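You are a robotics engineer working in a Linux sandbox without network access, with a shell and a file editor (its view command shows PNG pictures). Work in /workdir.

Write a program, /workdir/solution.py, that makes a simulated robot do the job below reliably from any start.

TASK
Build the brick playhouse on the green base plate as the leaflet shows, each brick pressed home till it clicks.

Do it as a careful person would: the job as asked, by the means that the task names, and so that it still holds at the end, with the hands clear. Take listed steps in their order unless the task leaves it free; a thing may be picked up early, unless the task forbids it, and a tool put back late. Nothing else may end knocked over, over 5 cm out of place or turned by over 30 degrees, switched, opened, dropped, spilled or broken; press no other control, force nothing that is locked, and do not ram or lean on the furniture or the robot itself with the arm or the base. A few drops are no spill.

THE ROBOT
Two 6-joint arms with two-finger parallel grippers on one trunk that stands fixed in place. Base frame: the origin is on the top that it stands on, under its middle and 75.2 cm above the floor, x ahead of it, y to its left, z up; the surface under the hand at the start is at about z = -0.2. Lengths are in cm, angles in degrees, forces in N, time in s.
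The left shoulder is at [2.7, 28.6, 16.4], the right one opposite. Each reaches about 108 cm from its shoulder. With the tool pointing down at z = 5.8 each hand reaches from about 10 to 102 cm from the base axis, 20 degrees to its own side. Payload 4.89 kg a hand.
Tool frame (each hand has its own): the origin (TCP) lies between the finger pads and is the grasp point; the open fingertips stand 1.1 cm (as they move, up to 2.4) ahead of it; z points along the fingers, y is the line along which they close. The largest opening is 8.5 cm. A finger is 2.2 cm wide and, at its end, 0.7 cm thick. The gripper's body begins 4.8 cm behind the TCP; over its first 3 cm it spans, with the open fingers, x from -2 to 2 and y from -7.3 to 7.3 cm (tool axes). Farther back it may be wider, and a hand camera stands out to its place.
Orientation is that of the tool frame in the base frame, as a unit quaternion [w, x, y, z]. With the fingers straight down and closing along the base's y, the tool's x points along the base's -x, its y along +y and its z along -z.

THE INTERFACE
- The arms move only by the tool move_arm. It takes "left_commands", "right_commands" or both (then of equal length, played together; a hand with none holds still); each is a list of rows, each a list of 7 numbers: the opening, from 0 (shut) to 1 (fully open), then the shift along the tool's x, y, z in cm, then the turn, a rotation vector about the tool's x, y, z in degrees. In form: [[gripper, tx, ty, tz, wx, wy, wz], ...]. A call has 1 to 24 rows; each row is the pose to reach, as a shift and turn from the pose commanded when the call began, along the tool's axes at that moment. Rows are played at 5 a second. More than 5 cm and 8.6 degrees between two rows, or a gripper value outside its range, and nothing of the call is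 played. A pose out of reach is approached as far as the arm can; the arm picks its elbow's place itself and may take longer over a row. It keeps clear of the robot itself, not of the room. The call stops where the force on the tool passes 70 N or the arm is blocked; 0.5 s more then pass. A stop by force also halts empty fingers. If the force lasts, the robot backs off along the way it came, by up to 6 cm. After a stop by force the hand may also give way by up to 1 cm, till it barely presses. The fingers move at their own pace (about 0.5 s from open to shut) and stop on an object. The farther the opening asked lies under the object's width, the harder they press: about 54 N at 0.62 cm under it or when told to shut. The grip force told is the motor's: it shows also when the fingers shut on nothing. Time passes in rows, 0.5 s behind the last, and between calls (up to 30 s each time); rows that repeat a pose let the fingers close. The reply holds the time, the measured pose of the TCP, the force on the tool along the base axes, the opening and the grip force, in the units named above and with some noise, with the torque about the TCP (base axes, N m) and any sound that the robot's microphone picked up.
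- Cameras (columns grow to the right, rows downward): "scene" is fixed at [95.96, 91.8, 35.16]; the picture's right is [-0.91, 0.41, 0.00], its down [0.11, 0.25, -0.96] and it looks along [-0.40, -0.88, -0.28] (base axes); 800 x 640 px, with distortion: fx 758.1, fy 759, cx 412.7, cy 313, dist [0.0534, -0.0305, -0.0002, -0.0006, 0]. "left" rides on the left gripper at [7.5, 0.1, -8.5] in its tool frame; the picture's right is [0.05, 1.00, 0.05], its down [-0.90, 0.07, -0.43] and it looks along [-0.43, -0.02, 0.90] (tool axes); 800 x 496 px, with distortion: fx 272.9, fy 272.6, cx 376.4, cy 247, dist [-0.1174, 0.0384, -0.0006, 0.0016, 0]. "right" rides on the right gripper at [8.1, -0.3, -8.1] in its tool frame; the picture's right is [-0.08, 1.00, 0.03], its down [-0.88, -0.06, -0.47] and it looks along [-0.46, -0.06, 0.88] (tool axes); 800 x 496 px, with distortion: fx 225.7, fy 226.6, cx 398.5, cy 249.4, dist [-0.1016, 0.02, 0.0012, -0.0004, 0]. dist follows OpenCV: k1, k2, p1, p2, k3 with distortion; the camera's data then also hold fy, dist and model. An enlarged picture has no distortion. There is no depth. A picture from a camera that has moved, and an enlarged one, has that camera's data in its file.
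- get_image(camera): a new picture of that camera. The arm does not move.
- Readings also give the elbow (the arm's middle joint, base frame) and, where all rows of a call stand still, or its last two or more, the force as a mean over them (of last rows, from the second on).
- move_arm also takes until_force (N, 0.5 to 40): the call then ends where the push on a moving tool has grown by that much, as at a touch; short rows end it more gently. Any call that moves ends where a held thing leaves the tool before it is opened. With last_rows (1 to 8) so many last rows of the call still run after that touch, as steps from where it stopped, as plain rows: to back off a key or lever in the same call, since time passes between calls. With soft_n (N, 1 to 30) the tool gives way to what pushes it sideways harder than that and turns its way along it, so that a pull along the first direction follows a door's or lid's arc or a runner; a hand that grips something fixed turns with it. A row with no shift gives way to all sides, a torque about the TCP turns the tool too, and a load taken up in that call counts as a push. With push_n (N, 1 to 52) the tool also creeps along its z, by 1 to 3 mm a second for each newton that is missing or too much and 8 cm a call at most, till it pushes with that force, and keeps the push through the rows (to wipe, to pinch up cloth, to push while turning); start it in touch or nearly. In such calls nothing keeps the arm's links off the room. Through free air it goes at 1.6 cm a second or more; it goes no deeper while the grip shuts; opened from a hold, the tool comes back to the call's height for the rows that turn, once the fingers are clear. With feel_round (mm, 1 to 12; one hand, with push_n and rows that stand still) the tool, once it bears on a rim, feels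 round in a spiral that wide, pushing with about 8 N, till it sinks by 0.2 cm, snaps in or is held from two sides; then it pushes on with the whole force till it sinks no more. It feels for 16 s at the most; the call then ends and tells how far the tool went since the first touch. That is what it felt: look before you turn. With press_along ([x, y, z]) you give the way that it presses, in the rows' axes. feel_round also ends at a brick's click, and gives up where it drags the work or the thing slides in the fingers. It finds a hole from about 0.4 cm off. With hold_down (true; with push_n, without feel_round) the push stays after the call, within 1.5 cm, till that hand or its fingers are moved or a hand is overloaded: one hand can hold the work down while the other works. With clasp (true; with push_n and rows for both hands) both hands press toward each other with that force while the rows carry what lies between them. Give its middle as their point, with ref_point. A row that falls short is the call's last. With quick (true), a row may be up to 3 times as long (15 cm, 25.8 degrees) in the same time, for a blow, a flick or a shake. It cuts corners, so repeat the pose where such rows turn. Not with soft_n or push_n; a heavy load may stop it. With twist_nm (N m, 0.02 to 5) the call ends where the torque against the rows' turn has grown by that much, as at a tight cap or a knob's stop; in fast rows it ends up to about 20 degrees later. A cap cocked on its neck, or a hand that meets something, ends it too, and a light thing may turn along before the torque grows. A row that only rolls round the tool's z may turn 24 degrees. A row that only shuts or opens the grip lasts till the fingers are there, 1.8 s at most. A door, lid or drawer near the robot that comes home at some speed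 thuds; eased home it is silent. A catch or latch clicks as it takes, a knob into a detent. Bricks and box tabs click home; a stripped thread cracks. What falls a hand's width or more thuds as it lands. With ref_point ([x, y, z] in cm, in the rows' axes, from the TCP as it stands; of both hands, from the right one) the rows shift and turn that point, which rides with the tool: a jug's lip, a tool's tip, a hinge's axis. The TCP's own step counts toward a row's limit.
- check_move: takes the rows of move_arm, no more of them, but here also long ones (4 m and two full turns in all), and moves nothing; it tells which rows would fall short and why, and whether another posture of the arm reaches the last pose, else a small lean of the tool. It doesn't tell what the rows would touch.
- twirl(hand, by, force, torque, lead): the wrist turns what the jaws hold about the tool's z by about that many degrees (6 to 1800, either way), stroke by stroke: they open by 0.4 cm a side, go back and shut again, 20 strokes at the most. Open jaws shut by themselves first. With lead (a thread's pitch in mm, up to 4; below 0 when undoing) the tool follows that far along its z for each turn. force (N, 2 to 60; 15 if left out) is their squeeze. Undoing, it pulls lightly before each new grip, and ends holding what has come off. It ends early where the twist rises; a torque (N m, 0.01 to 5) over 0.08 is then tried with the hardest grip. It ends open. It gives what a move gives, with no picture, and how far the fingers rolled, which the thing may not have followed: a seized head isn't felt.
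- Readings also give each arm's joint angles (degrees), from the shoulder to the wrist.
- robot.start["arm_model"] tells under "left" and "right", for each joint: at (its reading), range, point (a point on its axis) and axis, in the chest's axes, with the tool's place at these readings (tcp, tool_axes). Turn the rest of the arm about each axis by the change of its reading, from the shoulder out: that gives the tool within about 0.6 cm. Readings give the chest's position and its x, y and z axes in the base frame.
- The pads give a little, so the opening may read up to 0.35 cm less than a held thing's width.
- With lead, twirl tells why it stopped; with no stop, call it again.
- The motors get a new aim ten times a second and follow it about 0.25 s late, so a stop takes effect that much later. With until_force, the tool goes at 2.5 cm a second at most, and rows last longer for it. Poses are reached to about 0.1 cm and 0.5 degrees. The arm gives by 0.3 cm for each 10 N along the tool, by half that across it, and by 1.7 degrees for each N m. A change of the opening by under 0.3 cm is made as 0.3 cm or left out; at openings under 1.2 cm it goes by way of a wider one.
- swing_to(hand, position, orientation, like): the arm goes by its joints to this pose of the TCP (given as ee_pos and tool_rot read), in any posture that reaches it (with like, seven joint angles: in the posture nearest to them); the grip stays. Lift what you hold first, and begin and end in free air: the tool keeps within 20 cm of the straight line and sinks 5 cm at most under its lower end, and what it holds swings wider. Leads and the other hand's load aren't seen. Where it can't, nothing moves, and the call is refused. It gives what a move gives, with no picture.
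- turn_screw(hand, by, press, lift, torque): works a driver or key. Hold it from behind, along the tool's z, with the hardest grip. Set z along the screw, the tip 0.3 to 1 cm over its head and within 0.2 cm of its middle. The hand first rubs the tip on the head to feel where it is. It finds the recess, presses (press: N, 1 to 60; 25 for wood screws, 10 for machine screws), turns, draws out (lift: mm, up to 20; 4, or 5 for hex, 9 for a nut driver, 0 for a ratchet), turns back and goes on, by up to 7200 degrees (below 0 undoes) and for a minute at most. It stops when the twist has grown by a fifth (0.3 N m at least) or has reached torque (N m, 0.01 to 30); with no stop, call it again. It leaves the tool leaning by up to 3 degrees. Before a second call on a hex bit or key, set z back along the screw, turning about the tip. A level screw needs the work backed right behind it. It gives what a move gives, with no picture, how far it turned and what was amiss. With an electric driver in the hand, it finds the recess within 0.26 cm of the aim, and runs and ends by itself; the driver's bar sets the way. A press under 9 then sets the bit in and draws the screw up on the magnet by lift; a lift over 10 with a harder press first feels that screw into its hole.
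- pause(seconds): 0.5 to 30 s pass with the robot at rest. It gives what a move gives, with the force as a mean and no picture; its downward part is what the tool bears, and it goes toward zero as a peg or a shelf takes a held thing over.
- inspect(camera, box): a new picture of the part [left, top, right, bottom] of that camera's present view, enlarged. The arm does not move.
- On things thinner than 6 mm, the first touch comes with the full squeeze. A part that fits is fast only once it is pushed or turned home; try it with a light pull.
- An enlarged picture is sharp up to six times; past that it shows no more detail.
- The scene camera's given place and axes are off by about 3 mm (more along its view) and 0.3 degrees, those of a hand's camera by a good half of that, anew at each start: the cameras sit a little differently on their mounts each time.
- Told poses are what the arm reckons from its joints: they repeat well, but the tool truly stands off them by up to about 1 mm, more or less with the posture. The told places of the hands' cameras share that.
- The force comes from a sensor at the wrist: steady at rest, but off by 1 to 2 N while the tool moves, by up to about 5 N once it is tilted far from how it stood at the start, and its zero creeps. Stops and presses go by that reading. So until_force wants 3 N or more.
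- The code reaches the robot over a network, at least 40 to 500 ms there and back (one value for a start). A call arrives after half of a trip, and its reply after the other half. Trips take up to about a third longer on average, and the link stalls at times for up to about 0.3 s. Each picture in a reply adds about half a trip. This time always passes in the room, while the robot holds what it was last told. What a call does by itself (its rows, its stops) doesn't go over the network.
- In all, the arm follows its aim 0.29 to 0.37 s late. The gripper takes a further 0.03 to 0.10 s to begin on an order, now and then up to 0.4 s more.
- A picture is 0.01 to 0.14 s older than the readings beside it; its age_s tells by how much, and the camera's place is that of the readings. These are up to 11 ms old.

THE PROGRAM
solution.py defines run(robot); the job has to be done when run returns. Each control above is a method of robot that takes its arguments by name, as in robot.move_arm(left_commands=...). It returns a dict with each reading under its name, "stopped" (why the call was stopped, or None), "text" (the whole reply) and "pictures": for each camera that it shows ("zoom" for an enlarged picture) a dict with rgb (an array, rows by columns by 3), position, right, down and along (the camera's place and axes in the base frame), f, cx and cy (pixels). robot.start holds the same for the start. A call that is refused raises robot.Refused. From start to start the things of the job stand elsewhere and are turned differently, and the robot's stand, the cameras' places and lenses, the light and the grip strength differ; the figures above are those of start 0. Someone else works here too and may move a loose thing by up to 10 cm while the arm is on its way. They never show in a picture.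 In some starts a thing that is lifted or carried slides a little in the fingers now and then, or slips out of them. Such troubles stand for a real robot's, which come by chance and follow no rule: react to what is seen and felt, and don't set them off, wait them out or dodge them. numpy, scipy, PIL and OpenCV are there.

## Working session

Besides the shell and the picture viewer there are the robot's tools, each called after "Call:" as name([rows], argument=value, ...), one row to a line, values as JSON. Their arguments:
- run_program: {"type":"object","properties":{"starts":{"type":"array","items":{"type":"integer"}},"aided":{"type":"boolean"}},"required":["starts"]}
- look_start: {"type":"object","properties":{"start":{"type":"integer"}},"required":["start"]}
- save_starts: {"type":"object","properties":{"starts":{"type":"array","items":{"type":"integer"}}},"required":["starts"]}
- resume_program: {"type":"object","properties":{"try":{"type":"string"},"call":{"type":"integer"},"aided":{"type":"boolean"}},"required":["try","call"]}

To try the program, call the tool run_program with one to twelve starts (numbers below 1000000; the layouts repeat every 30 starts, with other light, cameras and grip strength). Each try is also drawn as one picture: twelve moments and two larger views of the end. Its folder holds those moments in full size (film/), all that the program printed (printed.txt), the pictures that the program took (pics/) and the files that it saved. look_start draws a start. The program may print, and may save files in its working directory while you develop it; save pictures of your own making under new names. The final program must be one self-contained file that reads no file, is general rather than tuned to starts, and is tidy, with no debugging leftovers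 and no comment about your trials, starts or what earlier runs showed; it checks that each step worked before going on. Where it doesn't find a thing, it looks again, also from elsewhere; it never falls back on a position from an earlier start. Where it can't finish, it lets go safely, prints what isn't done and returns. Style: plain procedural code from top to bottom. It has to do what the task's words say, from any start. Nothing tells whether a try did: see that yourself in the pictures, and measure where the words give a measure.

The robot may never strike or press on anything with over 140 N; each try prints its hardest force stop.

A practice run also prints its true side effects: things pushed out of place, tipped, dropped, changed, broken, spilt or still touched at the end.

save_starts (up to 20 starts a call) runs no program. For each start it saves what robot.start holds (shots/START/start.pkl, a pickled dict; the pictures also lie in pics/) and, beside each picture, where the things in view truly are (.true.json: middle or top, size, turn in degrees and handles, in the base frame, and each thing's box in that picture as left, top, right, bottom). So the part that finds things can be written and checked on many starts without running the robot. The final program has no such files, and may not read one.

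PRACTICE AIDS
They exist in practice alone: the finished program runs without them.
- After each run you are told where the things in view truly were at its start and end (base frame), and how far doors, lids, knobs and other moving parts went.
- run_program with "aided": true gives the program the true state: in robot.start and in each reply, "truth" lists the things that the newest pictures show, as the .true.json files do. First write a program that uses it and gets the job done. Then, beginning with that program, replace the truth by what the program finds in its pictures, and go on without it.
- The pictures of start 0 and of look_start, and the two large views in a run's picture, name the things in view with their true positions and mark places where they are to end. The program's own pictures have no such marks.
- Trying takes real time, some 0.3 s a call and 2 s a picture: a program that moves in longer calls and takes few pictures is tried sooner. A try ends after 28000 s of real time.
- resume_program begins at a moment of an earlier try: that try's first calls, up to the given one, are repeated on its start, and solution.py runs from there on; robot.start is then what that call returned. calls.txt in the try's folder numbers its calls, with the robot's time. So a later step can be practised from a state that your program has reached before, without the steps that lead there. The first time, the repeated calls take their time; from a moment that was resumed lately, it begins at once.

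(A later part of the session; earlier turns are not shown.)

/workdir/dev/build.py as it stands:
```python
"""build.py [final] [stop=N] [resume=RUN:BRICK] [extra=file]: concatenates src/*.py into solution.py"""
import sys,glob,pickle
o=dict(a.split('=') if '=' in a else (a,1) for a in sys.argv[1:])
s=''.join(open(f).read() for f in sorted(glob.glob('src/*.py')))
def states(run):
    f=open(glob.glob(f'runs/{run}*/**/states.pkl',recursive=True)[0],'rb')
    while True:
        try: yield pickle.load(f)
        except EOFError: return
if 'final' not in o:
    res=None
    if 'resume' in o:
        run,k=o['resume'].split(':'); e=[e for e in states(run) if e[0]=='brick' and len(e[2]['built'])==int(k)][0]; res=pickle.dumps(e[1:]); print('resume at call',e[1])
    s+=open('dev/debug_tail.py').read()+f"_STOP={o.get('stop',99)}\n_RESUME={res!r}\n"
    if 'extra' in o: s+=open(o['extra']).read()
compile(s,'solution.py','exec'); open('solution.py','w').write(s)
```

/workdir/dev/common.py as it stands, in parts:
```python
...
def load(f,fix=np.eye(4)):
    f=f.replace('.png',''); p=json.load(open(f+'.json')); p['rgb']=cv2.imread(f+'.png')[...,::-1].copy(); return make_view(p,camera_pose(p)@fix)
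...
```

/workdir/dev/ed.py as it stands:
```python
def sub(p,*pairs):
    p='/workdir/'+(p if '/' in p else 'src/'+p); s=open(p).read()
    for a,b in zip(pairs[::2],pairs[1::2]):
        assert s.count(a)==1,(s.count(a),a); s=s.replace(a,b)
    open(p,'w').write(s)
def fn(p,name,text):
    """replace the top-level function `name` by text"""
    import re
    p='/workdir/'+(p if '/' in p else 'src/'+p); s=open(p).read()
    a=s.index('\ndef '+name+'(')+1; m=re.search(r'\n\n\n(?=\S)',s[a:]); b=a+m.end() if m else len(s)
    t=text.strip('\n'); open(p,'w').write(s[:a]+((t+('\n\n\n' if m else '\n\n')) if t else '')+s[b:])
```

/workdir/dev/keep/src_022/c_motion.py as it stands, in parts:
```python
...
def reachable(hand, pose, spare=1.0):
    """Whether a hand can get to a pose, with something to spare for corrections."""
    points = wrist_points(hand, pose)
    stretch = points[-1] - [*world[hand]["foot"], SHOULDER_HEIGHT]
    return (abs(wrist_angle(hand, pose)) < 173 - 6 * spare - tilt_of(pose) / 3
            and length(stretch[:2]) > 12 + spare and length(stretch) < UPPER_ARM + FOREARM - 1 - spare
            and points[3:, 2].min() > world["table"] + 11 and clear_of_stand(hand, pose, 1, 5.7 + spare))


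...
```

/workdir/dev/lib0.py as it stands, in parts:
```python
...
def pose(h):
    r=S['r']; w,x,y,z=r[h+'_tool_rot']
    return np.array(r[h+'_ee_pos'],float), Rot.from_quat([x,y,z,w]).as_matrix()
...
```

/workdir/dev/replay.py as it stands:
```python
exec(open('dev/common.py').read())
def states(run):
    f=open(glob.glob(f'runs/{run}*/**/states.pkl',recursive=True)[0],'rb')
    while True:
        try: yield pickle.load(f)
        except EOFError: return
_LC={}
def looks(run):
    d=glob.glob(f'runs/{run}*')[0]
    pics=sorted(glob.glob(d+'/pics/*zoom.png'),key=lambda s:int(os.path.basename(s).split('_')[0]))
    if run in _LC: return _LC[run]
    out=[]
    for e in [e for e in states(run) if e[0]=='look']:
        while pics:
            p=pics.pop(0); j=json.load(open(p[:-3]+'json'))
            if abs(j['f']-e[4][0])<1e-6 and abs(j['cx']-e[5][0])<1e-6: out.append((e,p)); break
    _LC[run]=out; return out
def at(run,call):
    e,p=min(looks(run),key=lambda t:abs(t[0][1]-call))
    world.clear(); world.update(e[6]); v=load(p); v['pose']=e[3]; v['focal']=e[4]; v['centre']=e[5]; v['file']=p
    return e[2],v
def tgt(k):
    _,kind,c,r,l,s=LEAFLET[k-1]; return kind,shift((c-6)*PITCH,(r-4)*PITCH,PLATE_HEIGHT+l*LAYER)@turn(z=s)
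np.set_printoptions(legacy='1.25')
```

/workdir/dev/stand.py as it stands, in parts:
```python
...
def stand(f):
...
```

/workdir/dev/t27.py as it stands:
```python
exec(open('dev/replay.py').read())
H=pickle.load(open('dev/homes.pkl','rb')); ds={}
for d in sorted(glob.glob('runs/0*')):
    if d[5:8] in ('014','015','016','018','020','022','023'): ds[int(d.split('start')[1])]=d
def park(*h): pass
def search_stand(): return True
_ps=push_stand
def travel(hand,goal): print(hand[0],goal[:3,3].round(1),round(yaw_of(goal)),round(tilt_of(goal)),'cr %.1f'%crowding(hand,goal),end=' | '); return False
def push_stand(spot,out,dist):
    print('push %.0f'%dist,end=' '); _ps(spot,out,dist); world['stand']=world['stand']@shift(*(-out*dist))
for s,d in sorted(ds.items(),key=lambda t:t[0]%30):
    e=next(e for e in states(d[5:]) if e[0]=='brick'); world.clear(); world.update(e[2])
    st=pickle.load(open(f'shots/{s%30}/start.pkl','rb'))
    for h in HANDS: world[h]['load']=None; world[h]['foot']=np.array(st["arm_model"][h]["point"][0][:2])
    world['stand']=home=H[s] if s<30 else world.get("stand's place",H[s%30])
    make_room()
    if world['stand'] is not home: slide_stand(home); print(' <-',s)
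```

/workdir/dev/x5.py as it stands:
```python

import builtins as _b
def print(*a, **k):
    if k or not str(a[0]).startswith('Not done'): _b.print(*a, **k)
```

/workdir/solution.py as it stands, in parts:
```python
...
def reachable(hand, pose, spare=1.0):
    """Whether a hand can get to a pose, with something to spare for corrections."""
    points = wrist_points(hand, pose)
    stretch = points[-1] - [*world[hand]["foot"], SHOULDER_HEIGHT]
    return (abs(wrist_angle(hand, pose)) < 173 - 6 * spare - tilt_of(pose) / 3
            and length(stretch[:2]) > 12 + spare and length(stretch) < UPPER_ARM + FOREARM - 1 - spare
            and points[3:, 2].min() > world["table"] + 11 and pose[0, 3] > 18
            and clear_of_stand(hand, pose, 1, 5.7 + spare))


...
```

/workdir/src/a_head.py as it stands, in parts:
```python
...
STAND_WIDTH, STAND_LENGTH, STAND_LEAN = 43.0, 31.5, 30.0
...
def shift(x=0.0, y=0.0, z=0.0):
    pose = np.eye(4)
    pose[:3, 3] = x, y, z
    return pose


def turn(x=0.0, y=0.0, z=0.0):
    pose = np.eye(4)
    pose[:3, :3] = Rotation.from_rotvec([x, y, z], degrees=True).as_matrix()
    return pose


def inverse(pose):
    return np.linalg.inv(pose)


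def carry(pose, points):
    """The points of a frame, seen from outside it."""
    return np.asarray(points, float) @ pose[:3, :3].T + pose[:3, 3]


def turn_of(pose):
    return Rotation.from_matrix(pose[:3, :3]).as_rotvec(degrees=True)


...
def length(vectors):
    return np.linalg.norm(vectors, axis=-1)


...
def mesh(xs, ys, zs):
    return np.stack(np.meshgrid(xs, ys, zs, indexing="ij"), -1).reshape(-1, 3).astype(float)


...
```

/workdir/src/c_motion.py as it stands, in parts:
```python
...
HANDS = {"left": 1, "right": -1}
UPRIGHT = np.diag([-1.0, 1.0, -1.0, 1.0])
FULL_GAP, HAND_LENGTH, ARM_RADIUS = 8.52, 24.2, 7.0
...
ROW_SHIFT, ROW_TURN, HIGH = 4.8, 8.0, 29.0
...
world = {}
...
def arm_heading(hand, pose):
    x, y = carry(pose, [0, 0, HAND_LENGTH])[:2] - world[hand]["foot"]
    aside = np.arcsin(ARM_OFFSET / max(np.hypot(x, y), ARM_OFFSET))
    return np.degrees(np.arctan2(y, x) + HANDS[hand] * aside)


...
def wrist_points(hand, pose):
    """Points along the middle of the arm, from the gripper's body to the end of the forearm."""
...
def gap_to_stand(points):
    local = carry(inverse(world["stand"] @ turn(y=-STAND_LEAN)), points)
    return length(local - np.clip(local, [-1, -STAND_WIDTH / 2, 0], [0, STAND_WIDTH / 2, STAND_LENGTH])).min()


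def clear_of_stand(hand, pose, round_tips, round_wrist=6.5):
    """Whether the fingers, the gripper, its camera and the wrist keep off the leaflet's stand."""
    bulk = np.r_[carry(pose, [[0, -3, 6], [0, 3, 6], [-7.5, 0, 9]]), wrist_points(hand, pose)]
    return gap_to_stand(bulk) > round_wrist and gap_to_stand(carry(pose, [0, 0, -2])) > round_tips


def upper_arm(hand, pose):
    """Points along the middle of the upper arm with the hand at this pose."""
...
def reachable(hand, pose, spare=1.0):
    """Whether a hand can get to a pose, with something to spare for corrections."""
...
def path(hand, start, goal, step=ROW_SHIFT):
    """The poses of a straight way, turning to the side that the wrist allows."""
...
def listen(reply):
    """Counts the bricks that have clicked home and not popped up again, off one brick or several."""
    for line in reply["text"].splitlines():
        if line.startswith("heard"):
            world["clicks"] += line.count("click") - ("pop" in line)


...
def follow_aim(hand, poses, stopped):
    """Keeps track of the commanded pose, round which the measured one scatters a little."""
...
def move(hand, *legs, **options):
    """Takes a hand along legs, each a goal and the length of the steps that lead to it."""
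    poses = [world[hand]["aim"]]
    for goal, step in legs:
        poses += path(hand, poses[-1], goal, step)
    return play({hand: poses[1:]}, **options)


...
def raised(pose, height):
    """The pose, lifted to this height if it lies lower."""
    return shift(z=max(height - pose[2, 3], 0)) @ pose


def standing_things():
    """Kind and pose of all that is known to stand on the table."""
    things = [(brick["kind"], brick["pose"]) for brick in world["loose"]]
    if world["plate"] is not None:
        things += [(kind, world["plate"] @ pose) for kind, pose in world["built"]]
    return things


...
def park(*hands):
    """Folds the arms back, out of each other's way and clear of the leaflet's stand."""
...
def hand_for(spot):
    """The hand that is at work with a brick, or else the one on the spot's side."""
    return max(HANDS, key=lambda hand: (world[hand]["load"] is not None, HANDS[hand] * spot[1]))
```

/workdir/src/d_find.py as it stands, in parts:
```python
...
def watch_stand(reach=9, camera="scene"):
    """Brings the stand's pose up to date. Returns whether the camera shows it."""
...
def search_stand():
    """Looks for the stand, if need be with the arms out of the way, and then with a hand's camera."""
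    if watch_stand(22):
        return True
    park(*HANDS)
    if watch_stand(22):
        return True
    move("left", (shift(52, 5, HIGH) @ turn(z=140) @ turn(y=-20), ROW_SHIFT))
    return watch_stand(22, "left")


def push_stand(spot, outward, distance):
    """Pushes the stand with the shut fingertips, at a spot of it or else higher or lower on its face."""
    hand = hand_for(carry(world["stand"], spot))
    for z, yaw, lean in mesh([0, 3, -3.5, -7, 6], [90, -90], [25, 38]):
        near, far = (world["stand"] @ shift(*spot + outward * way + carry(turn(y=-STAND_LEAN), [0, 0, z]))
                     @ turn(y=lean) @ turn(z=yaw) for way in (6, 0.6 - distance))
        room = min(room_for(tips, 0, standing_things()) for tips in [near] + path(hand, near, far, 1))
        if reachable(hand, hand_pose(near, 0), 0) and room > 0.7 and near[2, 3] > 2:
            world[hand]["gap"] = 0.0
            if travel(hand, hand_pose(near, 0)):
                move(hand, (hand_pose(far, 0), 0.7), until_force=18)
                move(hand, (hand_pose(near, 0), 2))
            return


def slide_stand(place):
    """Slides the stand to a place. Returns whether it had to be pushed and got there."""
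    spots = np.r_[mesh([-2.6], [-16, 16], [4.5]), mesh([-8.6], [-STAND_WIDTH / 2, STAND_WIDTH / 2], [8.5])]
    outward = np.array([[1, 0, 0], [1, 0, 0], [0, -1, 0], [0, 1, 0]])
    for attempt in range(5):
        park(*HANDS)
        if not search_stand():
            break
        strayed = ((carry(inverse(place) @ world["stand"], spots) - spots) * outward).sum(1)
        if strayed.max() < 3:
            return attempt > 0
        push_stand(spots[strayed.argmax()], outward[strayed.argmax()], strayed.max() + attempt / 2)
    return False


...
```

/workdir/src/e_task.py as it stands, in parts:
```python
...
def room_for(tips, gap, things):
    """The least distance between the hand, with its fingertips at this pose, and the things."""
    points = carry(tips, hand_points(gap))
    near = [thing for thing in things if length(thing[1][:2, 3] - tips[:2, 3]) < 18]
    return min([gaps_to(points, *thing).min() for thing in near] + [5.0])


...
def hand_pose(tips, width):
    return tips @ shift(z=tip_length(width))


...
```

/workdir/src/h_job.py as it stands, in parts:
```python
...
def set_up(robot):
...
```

```bash
cd /workdir && sed -i 's/and pose\[0, 3\] > 18$/and pose[0, 3] > 19.5/' src/c_motion.py && grep -n "19.5" src/c_motion.py && python3 dev/t27.py | grep -E "<- (1|9|25)$" ; python3 dev/build.py stop=0 extra=dev/x5.py
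```

```text
90:            and points[3:, 2].min() > world["table"] + 11 and pose[0, 3] > 19.5
push 7 l [20.3 36.2  7.4] 101 38 cr 4.4 | push 7 r [ 30.1 -25.1  10.7] 101 25 cr 0.0 |  <- 1
push 9 r [ 21.1 -37.3  10.7] 93 25 cr 0.7 | push 9 l [19.9 26.8  7.4] 93 38 cr 0.0 |  <- 9
push 12 l [25.3 39.2 10.7] 85 25 cr 0.0 | push 12 r [ 19.8 -27.6  10.4] 85 38 cr 0.0 |  <- 25
```

Call:
run_program(starts=[1,9,25])

```text
start 1: the program ran to its end; ended at 133 s after 66 calls; force stops 0; side effects: house leaflet is still touched; picture: runs/024_start1/film.png
truly, at the start (base frame, cm): green base plate middle [50.9, 2.3, 0.0], turned 21.0 degrees; brown two-by-four brick middle [51.0, 47.7, 1.5], turned 8.0 degrees; brown two-by-four brick middle [50.4, -24.4, 1.5], turned -72.0 degrees; brown two-by-four brick middle [66.7, 41.4, 1.5], turned 3.0 degrees; white one-by-two window frame middle [70.0, -39.2, 2.4], turned 99.0 degrees; yellow two-by-four brick middle [49.3, -34.9, 1.5], turned -87.0 degrees; yellow two-by-four brick middle [63.9, 50.2, 1.5], turned 48.0 degrees; yellow two-by-two brick middle [58.3, 35.9, 1.5], turned -99.0 degrees; yellow two-by-two brick middle [48.5, -16.0, 1.5], turned -134.0 degrees; yellow two-by-four brick middle [43.5, -23.9, 1.5], turned 164.0 degrees; yellow two-by-four brick middle [56.1, 28.1, 1.5], turned -67.0 degrees; yellow two-by-six brick middle [43.5, 25.9, 1.5], turned -11.0 degrees; red three-by-three sloped brick middle [62.2, -14.0, 1.5], turned 122.0 degrees; red three-by-three sloped brick middle [56.4, -27.9, 1.5], turned 164.0 degrees; red three-by-three sloped brick middle [40.8, -33.9, 1.5], turned 49.0 degrees; red three-by-three sloped brick middle [57.1, -20.7, 1.5], turned 151.0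 degrees
truly, at the end (base frame, cm): green base plate middle [50.9, 2.6, 0.0], turned 21.0 degrees; brown two-by-four brick middle [51.0, 47.7, 1.5], turned 8.0 degrees; brown two-by-four brick middle [50.4, -24.4, 1.5], turned -72.0 degrees; brown two-by-four brick middle [66.7, 41.4, 1.5], turned 3.0 degrees; white one-by-two window frame middle [70.0, -39.2, 2.4], turned 99.0 degrees; yellow two-by-four brick middle [49.3, -34.9, 1.5], turned -87.0 degrees; yellow two-by-four brick middle [63.9, 50.2, 1.5], turned 48.0 degrees; yellow two-by-two brick middle [58.3, 35.9, 1.5], turned -99.0 degrees; yellow two-by-two brick middle [48.5, -16.0, 1.5], turned -134.0 degrees; yellow two-by-four brick middle [43.5, -23.9, 1.5], turned 164.0 degrees; yellow two-by-four brick middle [56.1, 28.1, 1.5], turned -67.0 degrees; yellow two-by-six brick middle [43.5, 25.9, 1.5], turned -11.0 degrees; red three-by-three sloped brick middle [62.2, -14.0, 1.5], turned 122.0 degrees; red three-by-three sloped brick middle [56.4, -27.9, 1.5], turned 164.0 degrees; red three-by-three sloped brick middle [40.8, -33.9, 1.5], turned 49.0 degrees; red three-by-three sloped brick middle [57.1, -20.7, 1.5], turned 151.0 degrees
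No brown 2x4 could be found, fetched and set.
built 0 real 145

start 9: the program ran to its end; ended at 134 s after 67 calls; force stops 0; side effects: none; picture: runs/024_start9/film.png
truly, at the start (base frame, cm): green base plate middle [51.6, -11.3, 0.2], turned 174.0 degrees; brown two-by-four brick middle [52.0, -45.4, 1.6], turned 158.0 degrees; brown two-by-four brick middle [57.4, -29.0, 1.6], turned 61.0 degrees; brown two-by-four brick middle [33.3, -51.2, 1.6], turned -103.0 degrees; white one-by-two window frame middle [65.1, 16.0, 2.6], turned -21.0 degrees; yellow two-by-four brick middle [50.3, 30.5, 1.6], turned 83.0 degrees; yellow two-by-four brick middle [60.7, 21.2, 1.6], turned -104.0 degrees; yellow two-by-two brick middle [38.0, -37.5, 1.6], turned 91.0 degrees; yellow two-by-two brick middle [69.0, 9.5, 1.6], turned 172.0 degrees; yellow two-by-four brick middle [39.4, 23.4, 1.6], turned -46.0 degrees; yellow two-by-four brick middle [48.7, -32.5, 1.6], turned 30.0 degrees; yellow two-by-six brick middle [35.6, -31.2, 1.6], turned -122.0 degrees; red three-by-three sloped brick middle [65.4, 28.4, 1.6], turned -105.0 degrees; red three-by-three sloped brick middle [68.8, -28.3, 0.8], turned -62.0 degrees; red three-by-three sloped brick middle [42.1, 14.3, 1.6], turned 87.0 degrees; red three-by-three sloped brick middle [57.2, 29.0, 1.6], turned 19.0 degrees
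truly, at the end (base frame, cm): green base plate middle [51.6, -11.3, 0.2], turned 174.0 degrees; brown two-by-four brick middle [52.0, -45.4, 1.6], turned 158.0 degrees; brown two-by-four brick middle [57.4, -29.0, 1.6], turned 61.0 degrees; brown two-by-four brick middle [33.3, -51.2, 1.6], turned -103.0 degrees; white one-by-two window frame middle [65.1, 16.0, 2.6], turned -21.0 degrees; yellow two-by-four brick middle [50.3, 30.5, 1.6], turned 83.0 degrees; yellow two-by-four brick middle [60.7, 21.2, 1.6], turned -104.0 degrees; yellow two-by-two brick middle [38.0, -37.5, 1.6], turned 91.0 degrees; yellow two-by-two brick middle [69.0, 9.5, 1.6], turned 172.0 degrees; yellow two-by-four brick middle [39.4, 23.4, 1.6], turned -46.0 degrees; yellow two-by-four brick middle [48.7, -32.5, 1.6], turned 30.0 degrees; yellow two-by-six brick middle [35.6, -31.2, 1.6], turned -122.0 degrees; red three-by-three sloped brick middle [65.4, 28.4, 1.6], turned -105.0 degrees; red three-by-three sloped brick middle [68.8, -28.3, 0.8], turned -62.0 degrees; red three-by-three sloped brick middle [42.1, 14.3, 1.6], turned 87.0 degrees; red three-by-three sloped brick middle [57.2, 29.0, 1.6], turned 19.0 degrees
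No brown 2x4 could be found, fetched and set.
built 0 real 154

start 25: the program ran to its end; ended at 139 s after 74 calls; force stops 0; side effects: none; picture: runs/024_start25/film.png
truly, at the start (base frame, cm): green base plate middle [52.2, 4.1, -0.5], turned -5.0 degrees; brown two-by-four brick middle [35.8, -19.3, 1.0], turned 157.0 degrees; brown two-by-four brick middle [61.0, 33.2, 1.0], turned 67.0 degrees; brown two-by-four brick middle [65.2, 41.9, 1.0], turned -18.0 degrees; white one-by-two window frame middle [35.4, -32.0, 1.9], turned 134.0 degrees; yellow two-by-four brick middle [50.6, 53.8, 0.7], turned 105.0 degrees; yellow two-by-four brick middle [49.0, 36.2, 1.0], turned 180.0 degrees; yellow two-by-two brick middle [38.3, -9.0, 1.0], turned -82.0 degrees; yellow two-by-two brick middle [67.6, 32.4, 1.0], turned 90.0 degrees; yellow two-by-four brick middle [56.8, -32.4, 1.0], turned -105.0 degrees; yellow two-by-four brick middle [42.7, -17.1, 1.0], turned -43.0 degrees; yellow two-by-six brick middle [44.2, 46.3, 1.0], turned -103.0 degrees; red three-by-three sloped brick middle [60.5, -14.4, 1.0], turned 96.0 degrees; red three-by-three sloped brick middle [45.6, -35.5, 1.0], turned -129.0 degrees; red three-by-three sloped brick middle [33.7, -13.4, 1.0], turned 89.0 degrees; red three-by-three sloped brick middle [53.8, -18.9, 1.0], turned 70.0 degrees
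truly, at the end (base frame, cm): green base plate middle [52.3, 4.1, -0.5], turned -5.0 degrees; brown two-by-four brick middle [35.8, -19.3, 1.0], turned 157.0 degrees; brown two-by-four brick middle [61.0, 33.2, 1.0], turned 67.0 degrees; brown two-by-four brick middle [65.2, 41.9, 1.0], turned -18.0 degrees; white one-by-two window frame middle [35.4, -32.0, 1.9], turned 134.0 degrees; yellow two-by-four brick middle [50.6, 53.8, 0.7], turned 105.0 degrees; yellow two-by-four brick middle [49.0, 36.2, 1.0], turned 180.0 degrees; yellow two-by-two brick middle [38.3, -9.0, 1.0], turned -82.0 degrees; yellow two-by-two brick middle [67.6, 32.4, 1.0], turned 90.0 degrees; yellow two-by-four brick middle [56.8, -32.4, 1.0], turned -105.0 degrees; yellow two-by-four brick middle [42.7, -17.1, 1.0], turned -43.0 degrees; yellow two-by-six brick middle [44.2, 46.3, 1.0], turned -103.0 degrees; red three-by-three sloped brick middle [60.5, -14.4, 1.0], turned 96.0 degrees; red three-by-three sloped brick middle [45.6, -35.5, 1.0], turned -129.0 degrees; red three-by-three sloped brick middle [33.7, -13.4, 1.0], turned 89.0 degrees; red three-by-three sloped brick middle [53.8, -18.9, 1.0], turned 70.0 degrees
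No brown 2x4 could be found, fetched and set.
built 0 real 161
```

```bash
cd /workdir && cat > dev/st.sh <<'E'
for d in runs/$1*; do echo "--- $d"; grep -E "watch_stand|> push_stand|move . 18 |leant|out of reach" $d/log.txt | sed -E 's/ +/ /g; s/T \[[^]]*\]//; s/t\[0. 0.\]//' | cut -c1-135; done; python3 dev/stand.py ${1%%_*}
E
bash dev/st.sh 024
```

```text
--- runs/024_start1
[1] watch_stand True [30.9 10.2 0. ]y11.1
[34] watch_stand True [32.7 10.3 0. ]y6.6
[34] > push_stand ([-8.6 21.5 8.5], [0 1 0], 6.360)
[35] move l [22.03 36.74 16.81]y96.6t[25.1 -0.1] F [-0.3, -0.2, 0.9]  gap 0.0 left hand out of reach, approached as far as the arm can:
[36] move l 18 [23.41 25.11 10.73]y96.5t[25.1 -0. ] F [-0.2, 1.3, 3.0]  gap 0.0
[39] watch_stand True [32.6 4.2 0. ]y6.3
[59] > push_stand ([ -8.6 -21.5 8.5], [ 0 -1 0], 5.430)
[61] move r 18 [ 27.06 -13.19 10.84]y95.4t[25. 0.1] F [0.1, -2.1, 0.1]  gap 0.0
[64] watch_stand True [32.3 10. 0. ]y5.7
--- runs/024_start25
[1] watch_stand True [30.4 11.1 0. ]y-5.1
[19] move l [35.98 39.03 31.91]y0.0t[0.1 0. ] F [0.3, 0.6, -0.6]  gap 0.0 the left upper arm leant on something, up to 11 N
[37] watch_stand True [31.7 11. 0. ]y-8.1
[37] > push_stand ([-8.6 21.5 8.5], [0 1 0], 11.437)
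[39] move l 18 [26.06 25.29 10.74]y81.9t[24.8 0. ] F [1.3, 3.3, 0.9]  gap 0.0
[40] move l 18 [25.72 22.65 10.68]y81.9t[24.8 0. ] F [0.9, 3.5, 1.6]  gap 0.0
[43] watch_stand True [28.8 -1. 0. ]y-10.5
[63] > push_stand ([ -8.6 -21.5 8.5], [ 0 -1 0], 11.333)
[64] move r [ 19.62 -27.29 17.64]y79.3t[25. -0.] F [-0.7, 0.2, 0.2]  gap 0.0 right hand out of reach, approached as far as the arm can:
[65] move r 18 [ 21.75 -16.33 8.8 ]y79.2t[25. -0.] F [-0.3, -0.5, 0.0]  gap 0.0
[66] move r 18 [ 23.11 -10.96 4.96]y79.3t[24.8 0. ] F [4.5, -5.6, 9.1]  gap 0.0
[69] watch_stand True [27.4 -0.6 0. ]y-12.6
[69] > push_stand ([ -8.6 -21.5 8.5], [ 0 -1 0], 11.114)
[70] > push_stand ([ -8.6 -21.5 8.5], [ 0 -1 0], 11.714)
[71] > push_stand ([ -8.6 -21.5 8.5], [ 0 -1 0], 12.114)
[72] > push_stand ([ -8.6 -21.5 8.5], [ 0 -1 0], 12.714)
--- runs/024_start9
[1] watch_stand True [27.4 -9.6 0. ]y1.8
[35] > push_stand ([ -8.6 -21.5 8.5], [ 0 -1 0], 8.902)
[37] move r 18 [ 20.81 -22.96 10.68]y92.2t[24.9 0.1] F [1.7, 0.6, 1.5]  gap 0.0
[40] watch_stand True [27. -0.9 0. ]y2.7
[60] > push_stand ([-8.6 21.5 8.5], [0 1 0], 8.620)
[62] move l 18 [20.61 12.56 7.6 ]y93.2t[25. 0.3] F [1.0, 9.1, 0.7]  gap 0.0 the right upper arm leant on something, up to 8 N
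[63] move l [19.8 26.4 7.63]y93.0t[25. 0.2] F [0.1, 0.3, -0.2]  gap 0.0 the right upper arm leant on something, up to 7 N
[65] watch_stand True [ 27.9 -10.2 0. ]y2.7
024_start1 [31.1  9.9 11.4] moved [ 1.4 -0.3 -5.3]
024_start9 [27.3 -9.5  3.2] moved [ 0.3 -1.   0.9]
024_start25 [30.7 10.7 -4.2] moved [ -3.2 -11.6  -7.6]
```

```bash
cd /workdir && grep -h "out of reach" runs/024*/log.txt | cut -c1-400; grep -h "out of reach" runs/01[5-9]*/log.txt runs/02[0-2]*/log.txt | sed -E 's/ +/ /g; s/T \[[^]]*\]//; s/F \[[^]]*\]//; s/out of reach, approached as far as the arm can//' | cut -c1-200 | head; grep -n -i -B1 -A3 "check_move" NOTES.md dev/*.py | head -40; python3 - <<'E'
exec(open('dev/replay.py').read())
H=pickle.load(open('dev/homes.pkl','rb'))
for s in (0,1,9,25):
    st=pickle.load(open(f'shots/{s}/start.pkl','rb')); print(s,[np.round(st['arm_model'][h]['point'][0],1) for h in HANDS])
print(np.round(st['arm_model']['right']['point'],1), st['right_ee_pos'], st['arm_model']['right']['range'])
E
```

```text
[35]      move l [22.03 36.74 16.81]y96.6t[25.1 -0.1] F [-0.3, -0.2, 0.9] T [-0.01, -0.13, 0.01] gap 0.0 left hand out of reach, approached as far as the arm can: row 15 (row 15: the arm would meet the robot's body; short by 1.3 cm and 0.0 degrees)
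[64]     move r [ 19.62 -27.29  17.64]y79.3t[25. -0.] F [-0.7, 0.2, 0.2] T [0.03, -0.07, 0.05] gap 0.0 right hand out of reach, approached as far as the arm can: row 12 (row 12: the arm would meet the robot's body; short by 3.8 cm and 0.0 degrees)
[348] move r 4 [ 34.2 -30.62 5.49]y45.1t[-11.8 -9.8]   gap 5.71 right hand : row 3 (row 3: the arm would meet the robot's body; short by 0.3 cm and 0.0 degrees)
[358] move r 4 [ 34.4 -30.57 5.19]y45.6t[-12.1 -9.5]   gap 5.8 right hand : row 5 (row 5: the arm would meet the robot's body; short by 0.4 cm and 0.0 degrees)
[368] move r 4 [ 34.2 -30.64 5.52]y45.2t[-11.7 -9.6]   gap 5.71 right hand : row 3 (row 3: the arm would meet the robot's body; short by 0.4 cm and 0.0 degrees)
[378] move r 4 [ 34.29 -30.62 5.56]y45.3t[-12.2 -9.5]   gap 5.71 right hand : row 3 (row 3: the arm would meet the robot's body; short by 0.4 cm and 0.0 degrees)
[388] move r 4 [ 34.2 -30.55 5.47]y45.3t[-11.9 -9.6]   gap 5.71 right hand : row 3 (row 3: the arm would meet the robot's body; short by 0.4 cm and 0.0 degrees)
[398] move r 4 [ 34.17 -30.63 5.42]y45.3t[-11.9 -9.6]   gap 5.71 right hand : row 3 (row 3: the arm would meet the robot's body; short by 0.4 cm and 0.0 degrees)
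[128] move r [ 45.45 -48. 4.1 ]y0.0t[ -0.1 -32.2]   gap 5.35 right hand : row 3 (row 3: the arm would meet the robot's body; short by 2.8 cm and 0.0 degrees)
[233] move r [64.71 -4.03 4.2 ]y0.0t[-0.1 57.4]   gap 2.16 right hand : row 3 (row 3: joint 3 at its end (1 is at the shoulder); short by 0.5 cm and 0.0 degrees) the right upper arm leant on something
[251] move r 4 [ 43.81 -33. 5.96]y0.0t[ 0.2 -31.9]   gap 1.57 right hand : row 3 (row 3: the arm would meet the robot's body; short by 0.4 cm and 0.0 degrees)
[252] move r 4 [ 43.81 -33. 5.96]y0.0t[ 0.2 -31.9]   gap 1.57 right hand : row 1 (row 1: the arm would meet the robot's body; short by 3.4 cm and 0.0 degrees)
0 [array([ 6., 42.,  0.]), array([  6., -42.,   0.])]
1 [array([ 6., 42.,  0.]), array([  6., -42.,   0.])]
9 [array([ 6., 42.,  0.]), array([  6., -42.,   0.])]
25 [array([ 6., 42.,  0.]), array([  6., -42.,   0.])]
[[  6.  -42.    0. ]
 [  5.8 -28.2   0. ]
 [  5.8 -28.2   0. ]
 [ 15.9 -41.1  41.3]
 [ 54.6 -40.4  35.3]
 [ 54.4 -27.7  35.3]
 [ 64.4 -27.6  25.3]] [64.36, -27.57, 27.47] [[-170.0, 170.0], [-95.0, 112.0], [0.0, 0.0], [2.0, 164.0], [-66.0, 273.0], [-170.0, 170.0], [-175.0, 175.0]]
```

```bash
cd /workdir && cat > dev/x6.py <<'E'

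def _run(robot):
    set_up(robot); search_stand(); park(*HANDS)
    def chk(hand, poses):
        steps = [UPRIGHT @ inverse(world[hand]["aim"]) @ pose @ UPRIGHT for pose in poses]
        return robot.check_move(**{hand + "_commands": [np.r_[0, s[:3, 3], turn_of(s)].tolist() for s in steps]})
    out = []
    for y in (-26, -30, -36):
      for yaw in (90, -90):
        for lean in (25, 38, 50):
          for z in (3, 8.5):
            for x in (14, 16, 18, 20):
                g = hand_pose(shift(x, y, z) @ turn(z=-10) @ turn(y=lean) @ turn(z=yaw), 0); b = shift(9) @ g
                r = chk('right', [raised(b, 26), b, g]); out.append((y, yaw, lean, z, x, {k: v for k, v in r.items() if k != 'pictures'}))
    _pk.dump(out, open('chk.pkl', 'wb'))
E
python3 dev/build.py extra=dev/x6.py
```

```text
(no output)
```

Call:
run_program(starts=[25])

```text
start 25: the program ran to its end; ended at 15 s after 146 calls; force stops 0; side effects: none; picture: runs/025_start25/film.png
truly, at the start (base frame, cm): green base plate middle [52.2, 4.1, -0.5], turned -5.0 degrees; brown two-by-four brick middle [35.8, -19.3, 1.0], turned 157.0 degrees; brown two-by-four brick middle [61.0, 33.2, 1.0], turned 67.0 degrees; brown two-by-four brick middle [65.2, 41.9, 1.0], turned -18.0 degrees; white one-by-two window frame middle [35.4, -32.0, 1.9], turned 134.0 degrees; yellow two-by-four brick middle [50.6, 53.8, 0.7], turned 105.0 degrees; yellow two-by-four brick middle [49.0, 36.2, 1.0], turned 180.0 degrees; yellow two-by-two brick middle [38.3, -9.0, 1.0], turned -82.0 degrees; yellow two-by-two brick middle [67.6, 32.4, 1.0], turned 90.0 degrees; yellow two-by-four brick middle [56.8, -32.4, 1.0], turned -105.0 degrees; yellow two-by-four brick middle [42.7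, -17.1, 1.0], turned -43.0 degrees; yellow two-by-six brick middle [44.2, 46.3, 1.0], turned -103.0 degrees; red three-by-three sloped brick middle [60.5, -14.4, 1.0], turned 96.0 degrees; red three-by-three sloped brick middle [45.6, -35.5, 1.0], turned -129.0 degrees; red three-by-three sloped brick middle [33.7, -13.4, 1.0], turned 89.0 degrees; red three-by-three sloped brick middle [53.8, -18.9, 1.0], turned 70.0 degrees
truly, at the end (base frame, cm): green base plate middle [52.2, 4.1, -0.5], turned -5.0 degrees; brown two-by-four brick middle [35.8, -19.3, 1.0], turned 157.0 degrees; brown two-by-four brick middle [61.0, 33.2, 1.0], turned 67.0 degrees; brown two-by-four brick middle [65.2, 41.9, 1.0], turned -18.0 degrees; white one-by-two window frame middle [35.4, -32.0, 1.9], turned 134.0 degrees; yellow two-by-four brick middle [50.6, 53.8, 0.7], turned 105.0 degrees; yellow two-by-four brick middle [49.0, 36.2, 1.0], turned 180.0 degrees; yellow two-by-two brick middle [38.3, -9.0, 1.0], turned -82.0 degrees; yellow two-by-two brick middle [67.6, 32.4, 1.0], turned 90.0 degrees; yellow two-by-four brick middle [56.8, -32.4, 1.0], turned -105.0 degrees; yellow two-by-four brick middle [42.7, -17.1, 1.0], turned -43.0 degrees; yellow two-by-six brick middle [44.2, 46.3, 1.0], turned -103.0 degrees; red three-by-three sloped brick middle [60.5, -14.4, 1.0], turned 96.0 degrees; red three-by-three sloped brick middle [45.6, -35.5, 1.0], turned -129.0 degrees; red three-by-three sloped brick middle [33.7, -13.4, 1.0], turned 89.0 degrees; red three-by-three sloped brick middle [53.8, -18.9, 1.0], turned 70.0 degrees
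built 0 real 24
```

```bash
cd /workdir && python3 - <<'E'
import pickle,glob,re,collections
o=pickle.load(open(glob.glob('runs/025*/**/chk.pkl',recursive=True)[0],'rb'))
print(o[0][5]); print(o[-1][5])
print(collections.Counter(re.sub(r'[\d.]+','#',r[5]['text']) for r in o).most_common(6))
E
```

```text
{'stopped': None, 'text': "right hand would fall short: row 3 (row 3: the arm would meet the robot's body; short by 3.5 cm and 0.0 degrees; no clear posture reaches the last pose from here; it does with the tool turned by [-11.0, -9.0, 5.0] degrees about the base axes)", 'right hand would fall short': "row 3 (row 3: the arm would meet the robot's body; short by 3.5 cm and 0.0 degrees; no clear posture reaches the last pose from here; it does with the tool turned by [-11.0, -9.0, 5.0] degrees about the base axes)"}
{'stopped': None, 'text': 'every row is in reach', 'every row is in reach': ''}
[('every row is in reach', 52), ("right hand would fall short: row # (row #: the arm would meet the robot's body; short by # cm and # degrees; no clear posture reaches the last pose from here; it does with the tool turned by [-#, #, #] degrees about the base axes)", 40), ("right hand would fall short: row # (row #: the arm would meet the robot's body; short by # cm and # degrees; no clear posture reaches the last pose from here; it does with the tool turned by [-#, -#, #] degrees about the base axes)", 35), ("right hand would fall short: row # (row #: the arm would meet the robot's body; short by # cm and # degrees; no clear posture reaches the last pose from here; it does with the tool turned by [#, #, #] degrees about the base axes)", 9), ("right hand would fall short: row # (row #: the arm would meet the robot's body; short by # cm and # degrees; no clear posture reaches the last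 pose from here)", 8)]
```

```bash
cd /workdir && python3 - <<'E'
import pickle,glob,re,collections
o=pickle.load(open(glob.glob('runs/025*/**/chk.pkl',recursive=True)[0],'rb'))
d=collections.defaultdict(list)
for y,yaw,lean,z,x,r in o:
    m=re.search(r'row (\d) \(.*short by ([\d.]+)',r['text']); d[(y,yaw,z,lean)].append((x+float(m[2])+(9 if m[1]!='3' else 0)) if m else 0)
for y in (-26,-30,-36):
    for yaw in (90,-90):
        print(y,yaw,[[round(max(d[(y,yaw,z,l)]),1) for l in (25,38,50)] for z in (3,8.5)])
exec(open('dev/replay.py').read())
H=pickle.load(open('dev/homes.pkl','rb')); e=next(e for e in states('024_start25') if e[0]=='brick'); world.update(e[2])
def gap(p):
    g=[]
    for S in H.values():
        world['stand']=S
        for h,sd in HANDS.items():
            q=shift(p[0],p[1]*sd,p[2]); g.append((gap_to_stand(upper_arm(h,q)),gap_to_stand(np.r_[carry(q,[[0,-3,6],[0,3,6],[-7.5,0,9],[0,0,-2]]),wrist_points(h,q)])))
    return np.min(g,0).round(1)
for p in [(36,39,32),(34,36,34),(32,36,36),(30,36,36),(32,33,36),(30,33,38),(30,39,36),(36,60,32),(25,70,32)]: print(p,gap(p),round(arm_heading('left',shift(*p))))
E
```

```text
-26 90 [[17.5, 16.3, 14.6], [18.4, 17.4, 16.8]]
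-26 -90 [[17.5, 16.3, 14.6], [18.4, 17.4, 16.8]]
-30 90 [[19.8, 18.1, 16.3], [20.7, 19.5, 18.5]]
-30 -90 [[19.8, 18.1, 16.3], [20.6, 19.5, 18.5]]
-36 90 [[21.1, 18.8, 16.6], [22.0, 20.0, 18.7]]
-36 -90 [[21.1, 18.8, 16.6], [22.0, 20.0, 18.8]]
(36, 39, 32) [ 4.9 16. ] 20
(34, 36, 34) [ 5.9 14.4] 16
(32, 36, 36) [ 5.6 13.6] 17
(30, 36, 36) [ 5.3 12. ] 18
(32, 33, 36) [ 7.  13.4] 10
(30, 33, 38) [ 6.8 12.9] 11
(30, 39, 36) [ 4.  12.9] 26
(36, 60, 32) [ 0.1 30.2] 53
(25, 70, 32) [ 1.5 35.5] 79
```

```bash
cd /workdir && python3 - <<'E'
exec(open('dev/ed.py').read())
sub('c_motion.py','''            and points[3:, 2].min() > world["table"] + 11 and pose[0, 3] > 19.5
            and clear_of_stand(hand, pose, 1, 5.7 + spare))''','''            and points[3:, 2].min() > world["table"] + 11 and clear_of_stand(hand, pose, 1, 5.7 + spare))''')
fn('c_motion.py','play','''
def commands_for(paths):
    """The rows that take the hands along their poses."""
    commands = {}
    for hand, poses in paths.items():
        steps = [UPRIGHT @ inverse(world[hand]["aim"]) @ pose @ UPRIGHT for pose in poses]
        opening = min(world[hand]["gap"] / FULL_GAP, 1.0)
        commands[hand + "_commands"] = [np.r_[opening, step[:3, 3], turn_of(step)].tolist() for step in steps]
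    return commands


def play(paths, **options):
    """Takes the hands along their poses. Returns whether they got to the end unstopped."""
    count = max(map(len, paths.values()))
    for first in range(0, count, 21):
        parts = {hand: (poses + poses[-1:] * count)[first:min(first + 21, count)]
                 for hand, poses in paths.items()}
        reply = world["reading"] = world["robot"].move_arm(**commands_for(parts), **options)
        listen(reply)
        for hand, poses in parts.items():
            follow_aim(hand, poses, reply["stopped"])
        short = max(length((world[hand]["aim"] - poses[-1])[:3, 3]) for hand, poses in parts.items())
        if reply["stopped"] or short > 1.5:
            return False
    return True
''')
fn('c_motion.py','park','''
def park(*hands, aside=39):
    """Folds the arms back, out of each other's way."""
    paths = {}
    for hand in hands:
        start, goal = world[hand]["aim"], shift(36, aside * HANDS[hand], HIGH + 3)
        if length(start[:3, 3] - goal[:3, 3]) > 1:
            paths[hand] = path(hand, start, raised(start, HIGH - 3)) + path(hand, raised(start, HIGH - 3), goal)
    if paths:
        play(paths)


def rest():
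    """Folds both arms so that the upper arms keep well behind the leaflet's stand."""
    park(*HANDS, aside=29)
''')
fn('d_find.py','push_stand','''
def push_stand(spot, outward, distance):
    """Pushes the stand with the shut fingertips, at a spot of it or else higher or lower on its face."""
    hand = hand_for(carry(world["stand"], spot))
    for z, yaw, lean in mesh([0, 3, -3.5, -7, 6], [90, -90], [25, 38, 50]):
        near, far = (world["stand"] @ shift(*spot + outward * way + carry(turn(y=-STAND_LEAN), [0, 0, z]))
                     @ turn(y=lean) @ turn(z=yaw) for way in (6, 0.6 - distance))
        room = min(room_for(tips, 0, standing_things()) for tips in [near] + path(hand, near, far, 1))
        start = hand_pose(near, 0)
        if reachable(hand, start, 0) and room > 0.7 and near[2, 3] > 2:
            rows = commands_for({hand: [raised(start, HIGH + 3), start, hand_pose(far, 0)]})
            if "fall short" not in world["robot"].check_move(**rows)["text"]:
                world[hand]["gap"] = 0.0
                if move(hand, (raised(start, HIGH + 3), ROW_SHIFT), (start, 3)):
                    move(hand, (hand_pose(far, 0), 0.7), until_force=18)
                    move(hand, (start, 2))
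                return
''')
sub('d_find.py','''        park(*HANDS)
        if not search_stand():''','''        rest()
        if not search_stand():''','''    park(*HANDS)
    if watch_stand(22):''','''    rest()
    if watch_stand(22):''')
sub('h_job.py','    park(*HANDS)\n','    rest()\n')
exec(open('dev/replay.py').read())
H=pickle.load(open('dev/homes.pkl','rb')); e=next(e for e in states('024_start25') if e[0]=='brick'); world.update(e[2])
def gap(p):
    g=[]
    for S in H.values():
        world['stand']=S
        for h,sd in HANDS.items():
            q=shift(p[0],p[1]*sd,p[2]); g.append((gap_to_stand(upper_arm(h,q)),gap_to_stand(np.r_[carry(q,[[0,-3,6],[0,3,6],[-7.5,0,9],[0,0,-2]]),wrist_points(h,q)])))
    return np.min(g,0).round(1),np.argmin(g,0)//2
for p in [(36,33,32),(36,31,32),(36,29,32),(36,26,32)]: print(p,gap(p),round(arm_heading('left',shift(*p))))
E
grep -n "park(" src/*.py; python3 dev/build.py stop=0 extra=dev/x5.py
```

```text
(36, 33, 32) (array([ 7.2, 14.8]), array([ 1, 19])) 8
(36, 31, 32) (array([ 7.9, 15. ]), array([ 1, 22])) 4
(36, 29, 32) (array([ 8.6, 15.2]), array([ 1, 22])) 1
(36, 26, 32) (array([ 9.5, 15.5]), array([ 1, 19])) -5
src/c_motion.py:182:    park(other)
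src/c_motion.py:198:def park(*hands, aside=39):
src/c_motion.py:211:    park(*HANDS, aside=29)
```

Call:
run_program(starts=[1,25])

```text
start 1: the program ran to its end; ended at 146 s after 76 calls; force stops 0; side effects: none; picture: runs/026_start1/film.png
truly, at the start (base frame, cm): green base plate middle [50.9, 2.3, 0.0], turned 21.0 degrees; brown two-by-four brick middle [51.0, 47.7, 1.5], turned 8.0 degrees; brown two-by-four brick middle [50.4, -24.4, 1.5], turned -72.0 degrees; brown two-by-four brick middle [66.7, 41.4, 1.5], turned 3.0 degrees; white one-by-two window frame middle [70.0, -39.2, 2.4], turned 99.0 degrees; yellow two-by-four brick middle [49.3, -34.9, 1.5], turned -87.0 degrees; yellow two-by-four brick middle [63.9, 50.2, 1.5], turned 48.0 degrees; yellow two-by-two brick middle [58.3, 35.9, 1.5], turned -99.0 degrees; yellow two-by-two brick middle [48.5, -16.0, 1.5], turned -134.0 degrees; yellow two-by-four brick middle [43.5, -23.9, 1.5], turned 164.0 degrees; yellow two-by-four brick middle [56.1, 28.1, 1.5], turned -67.0 degrees; yellow two-by-six brick middle [43.5, 25.9, 1.5], turned -11.0 degrees; red three-by-three sloped brick middle [62.2, -14.0, 1.5], turned 122.0 degrees; red three-by-three sloped brick middle [56.4, -27.9, 1.5], turned 164.0 degrees; red three-by-three sloped brick middle [40.8, -33.9, 1.5], turned 49.0 degrees; red three-by-three sloped brick middle [57.1, -20.7, 1.5], turned 151.0 degrees
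truly, at the end (base frame, cm): green base plate middle [50.9, 2.3, 0.0], turned 21.0 degrees; brown two-by-four brick middle [51.0, 47.7, 1.5], turned 8.0 degrees; brown two-by-four brick middle [50.4, -24.4, 1.5], turned -72.0 degrees; brown two-by-four brick middle [66.7, 41.4, 1.5], turned 3.0 degrees; white one-by-two window frame middle [70.0, -39.2, 2.4], turned 99.0 degrees; yellow two-by-four brick middle [49.3, -34.9, 1.5], turned -87.0 degrees; yellow two-by-four brick middle [63.9, 50.2, 1.5], turned 48.0 degrees; yellow two-by-two brick middle [58.3, 35.9, 1.5], turned -99.0 degrees; yellow two-by-two brick middle [48.5, -16.0, 1.5], turned -134.0 degrees; yellow two-by-four brick middle [43.5, -23.9, 1.5], turned 164.0 degrees; yellow two-by-four brick middle [56.1, 28.1, 1.5], turned -67.0 degrees; yellow two-by-six brick middle [43.5, 25.9, 1.5], turned -11.0 degrees; red three-by-three sloped brick middle [62.2, -14.0, 1.5], turned 122.0 degrees; red three-by-three sloped brick middle [56.4, -27.9, 1.5], turned 164.0 degrees; red three-by-three sloped brick middle [40.8, -33.9, 1.5], turned 49.0 degrees; red three-by-three sloped brick middle [57.1, -20.7, 1.5], turned 151.0 degrees
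No brown 2x4 could be found, fetched and set.
built 0 real 156

start 25: the program ran to its end; ended at 130 s after 90 calls; force stops 0; side effects: none; picture: runs/026_start25/film.png
truly, at the start (base frame, cm): green base plate middle [52.2, 4.1, -0.5], turned -5.0 degrees; brown two-by-four brick middle [35.8, -19.3, 1.0], turned 157.0 degrees; brown two-by-four brick middle [61.0, 33.2, 1.0], turned 67.0 degrees; brown two-by-four brick middle [65.2, 41.9, 1.0], turned -18.0 degrees; white one-by-two window frame middle [35.4, -32.0, 1.9], turned 134.0 degrees; yellow two-by-four brick middle [50.6, 53.8, 0.7], turned 105.0 degrees; yellow two-by-four brick middle [49.0, 36.2, 1.0], turned 180.0 degrees; yellow two-by-two brick middle [38.3, -9.0, 1.0], turned -82.0 degrees; yellow two-by-two brick middle [67.6, 32.4, 1.0], turned 90.0 degrees; yellow two-by-four brick middle [56.8, -32.4, 1.0], turned -105.0 degrees; yellow two-by-four brick middle [42.7, -17.1, 1.0], turned -43.0 degrees; yellow two-by-six brick middle [44.2, 46.3, 1.0], turned -103.0 degrees; red three-by-three sloped brick middle [60.5, -14.4, 1.0], turned 96.0 degrees; red three-by-three sloped brick middle [45.6, -35.5, 1.0], turned -129.0 degrees; red three-by-three sloped brick middle [33.7, -13.4, 1.0], turned 89.0 degrees; red three-by-three sloped brick middle [53.8, -18.9, 1.0], turned 70.0 degrees
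truly, at the end (base frame, cm): green base plate middle [52.2, 3.5, -0.5], turned -6.0 degrees; brown two-by-four brick middle [35.8, -19.3, 1.0], turned 157.0 degrees; brown two-by-four brick middle [61.0, 33.2, 1.0], turned 67.0 degrees; brown two-by-four brick middle [65.2, 41.9, 1.0], turned -18.0 degrees; white one-by-two window frame middle [35.4, -32.0, 1.9], turned 134.0 degrees; yellow two-by-four brick middle [50.6, 53.8, 0.7], turned 105.0 degrees; yellow two-by-four brick middle [49.0, 36.2, 1.0], turned 180.0 degrees; yellow two-by-two brick middle [38.3, -9.0, 1.0], turned -82.0 degrees; yellow two-by-two brick middle [67.6, 32.4, 1.0], turned 90.0 degrees; yellow two-by-four brick middle [56.8, -32.4, 1.0], turned -105.0 degrees; yellow two-by-four brick middle [42.7, -17.1, 1.0], turned -43.0 degrees; yellow two-by-six brick middle [44.2, 46.3, 1.0], turned -103.0 degrees; red three-by-three sloped brick middle [60.5, -14.4, 1.0], turned 96.0 degrees; red three-by-three sloped brick middle [45.6, -35.5, 1.0], turned -129.0 degrees; red three-by-three sloped brick middle [33.7, -13.4, 1.0], turned 89.0 degrees; red three-by-three sloped brick middle [53.8, -18.9, 1.0], turned 70.0 degrees
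No brown 2x4 could be found, fetched and set.
built 0 real 143
```

```bash
cd /workdir && bash dev/st.sh 026
```

```text
--- runs/026_start1
[1] watch_stand True [30.9 10.2 0. ]y11.1
[16] move l [36.03 38.93 32.12]y0.0t[-0.1 -0.1] F [0.7, -0.6, -0.6]  gap 0.0 the left upper arm leant on something, up to 4 N
[34] watch_stand True [32.7 10.1 0. ]y6.6
[34] > push_stand ([-8.6 21.5 8.5], [0 1 0], 6.164)
[38] move l 18 [23.87 25.1 10.49]y96.8t[37.9 -0. ] F [0.0, 1.5, 1.3]  gap 0.0
[41] watch_stand True [33.3 4. 0. ]y4.5
[41] > push_stand ([-2.6 16. 4.5], [1 0 0], 3.518)
[45] move l 18 [27.64 19.64 6.79]y94.6t[24.9 0.1] F [3.3, -0.3, 5.5]  gap 0.0
[48] watch_stand True [31.6 4.2 0. ]y7.2
[68] watch_stand True [32.7 4.1 0. ]y4.8
[68] > push_stand ([ -8.6 -21.5 8.5], [ 0 -1 0], 5.259)
[71] move r 18 [ 26.63 -13.3 10.73]y94.6t[24.9 -0.3] F [0.8, -2.6, 0.5]  gap 0.0
[74] watch_stand True [31.9 9.7 0. ]y5.4
--- runs/026_start25
[1] watch_stand True [30.4 11.1 0. ]y-5.1
[19] move l [35.86 38.99 31.97]y0.3t[-0.2 0.1] F [0.3, 0.2, 0.1]  gap 0.0 the left upper arm leant on something, up to 14 N
[37] watch_stand True [31.7 11. 0. ]y-8.1
[37] > push_stand ([-8.6 21.5 8.5], [0 1 0], 11.437)
[40] move l 18 [26.08 25.32 10.72]y81.8t[25.1 -0.2] F [1.0, 3.8, 1.4]  gap 0.0
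[41] move l 18 [25.68 22.62 10.75]y81.8t[25.1 -0.2] F [1.8, 4.0, 0.2]  gap 0.0
[44] watch_stand True [28.8 -1. 0. ]y-10.5
[64] > push_stand ([ -8.6 -21.5 8.5], [ 0 -1 0], 11.333)
[84] move r 18 [ 23.2 -13.15 3.98]y79.2t[50.2 -0. ] F [-0.6, -2.9, 0.7]  gap 0.0
[85] move r 18 [ 23.56 -11.07 4.04]y79.2t[49.9 0. ] F [-1.7, -2.7, 1.3]  gap 0.0
[88] watch_stand True [29. 9.8 0. ]y-3.9
026_start1 [31.1  9.9 11.4] moved [ 0.9 -0.3 -5.3]
026_start25 [30.7 10.7 -4.2] moved [-1.4 -1.3  1.1]
```

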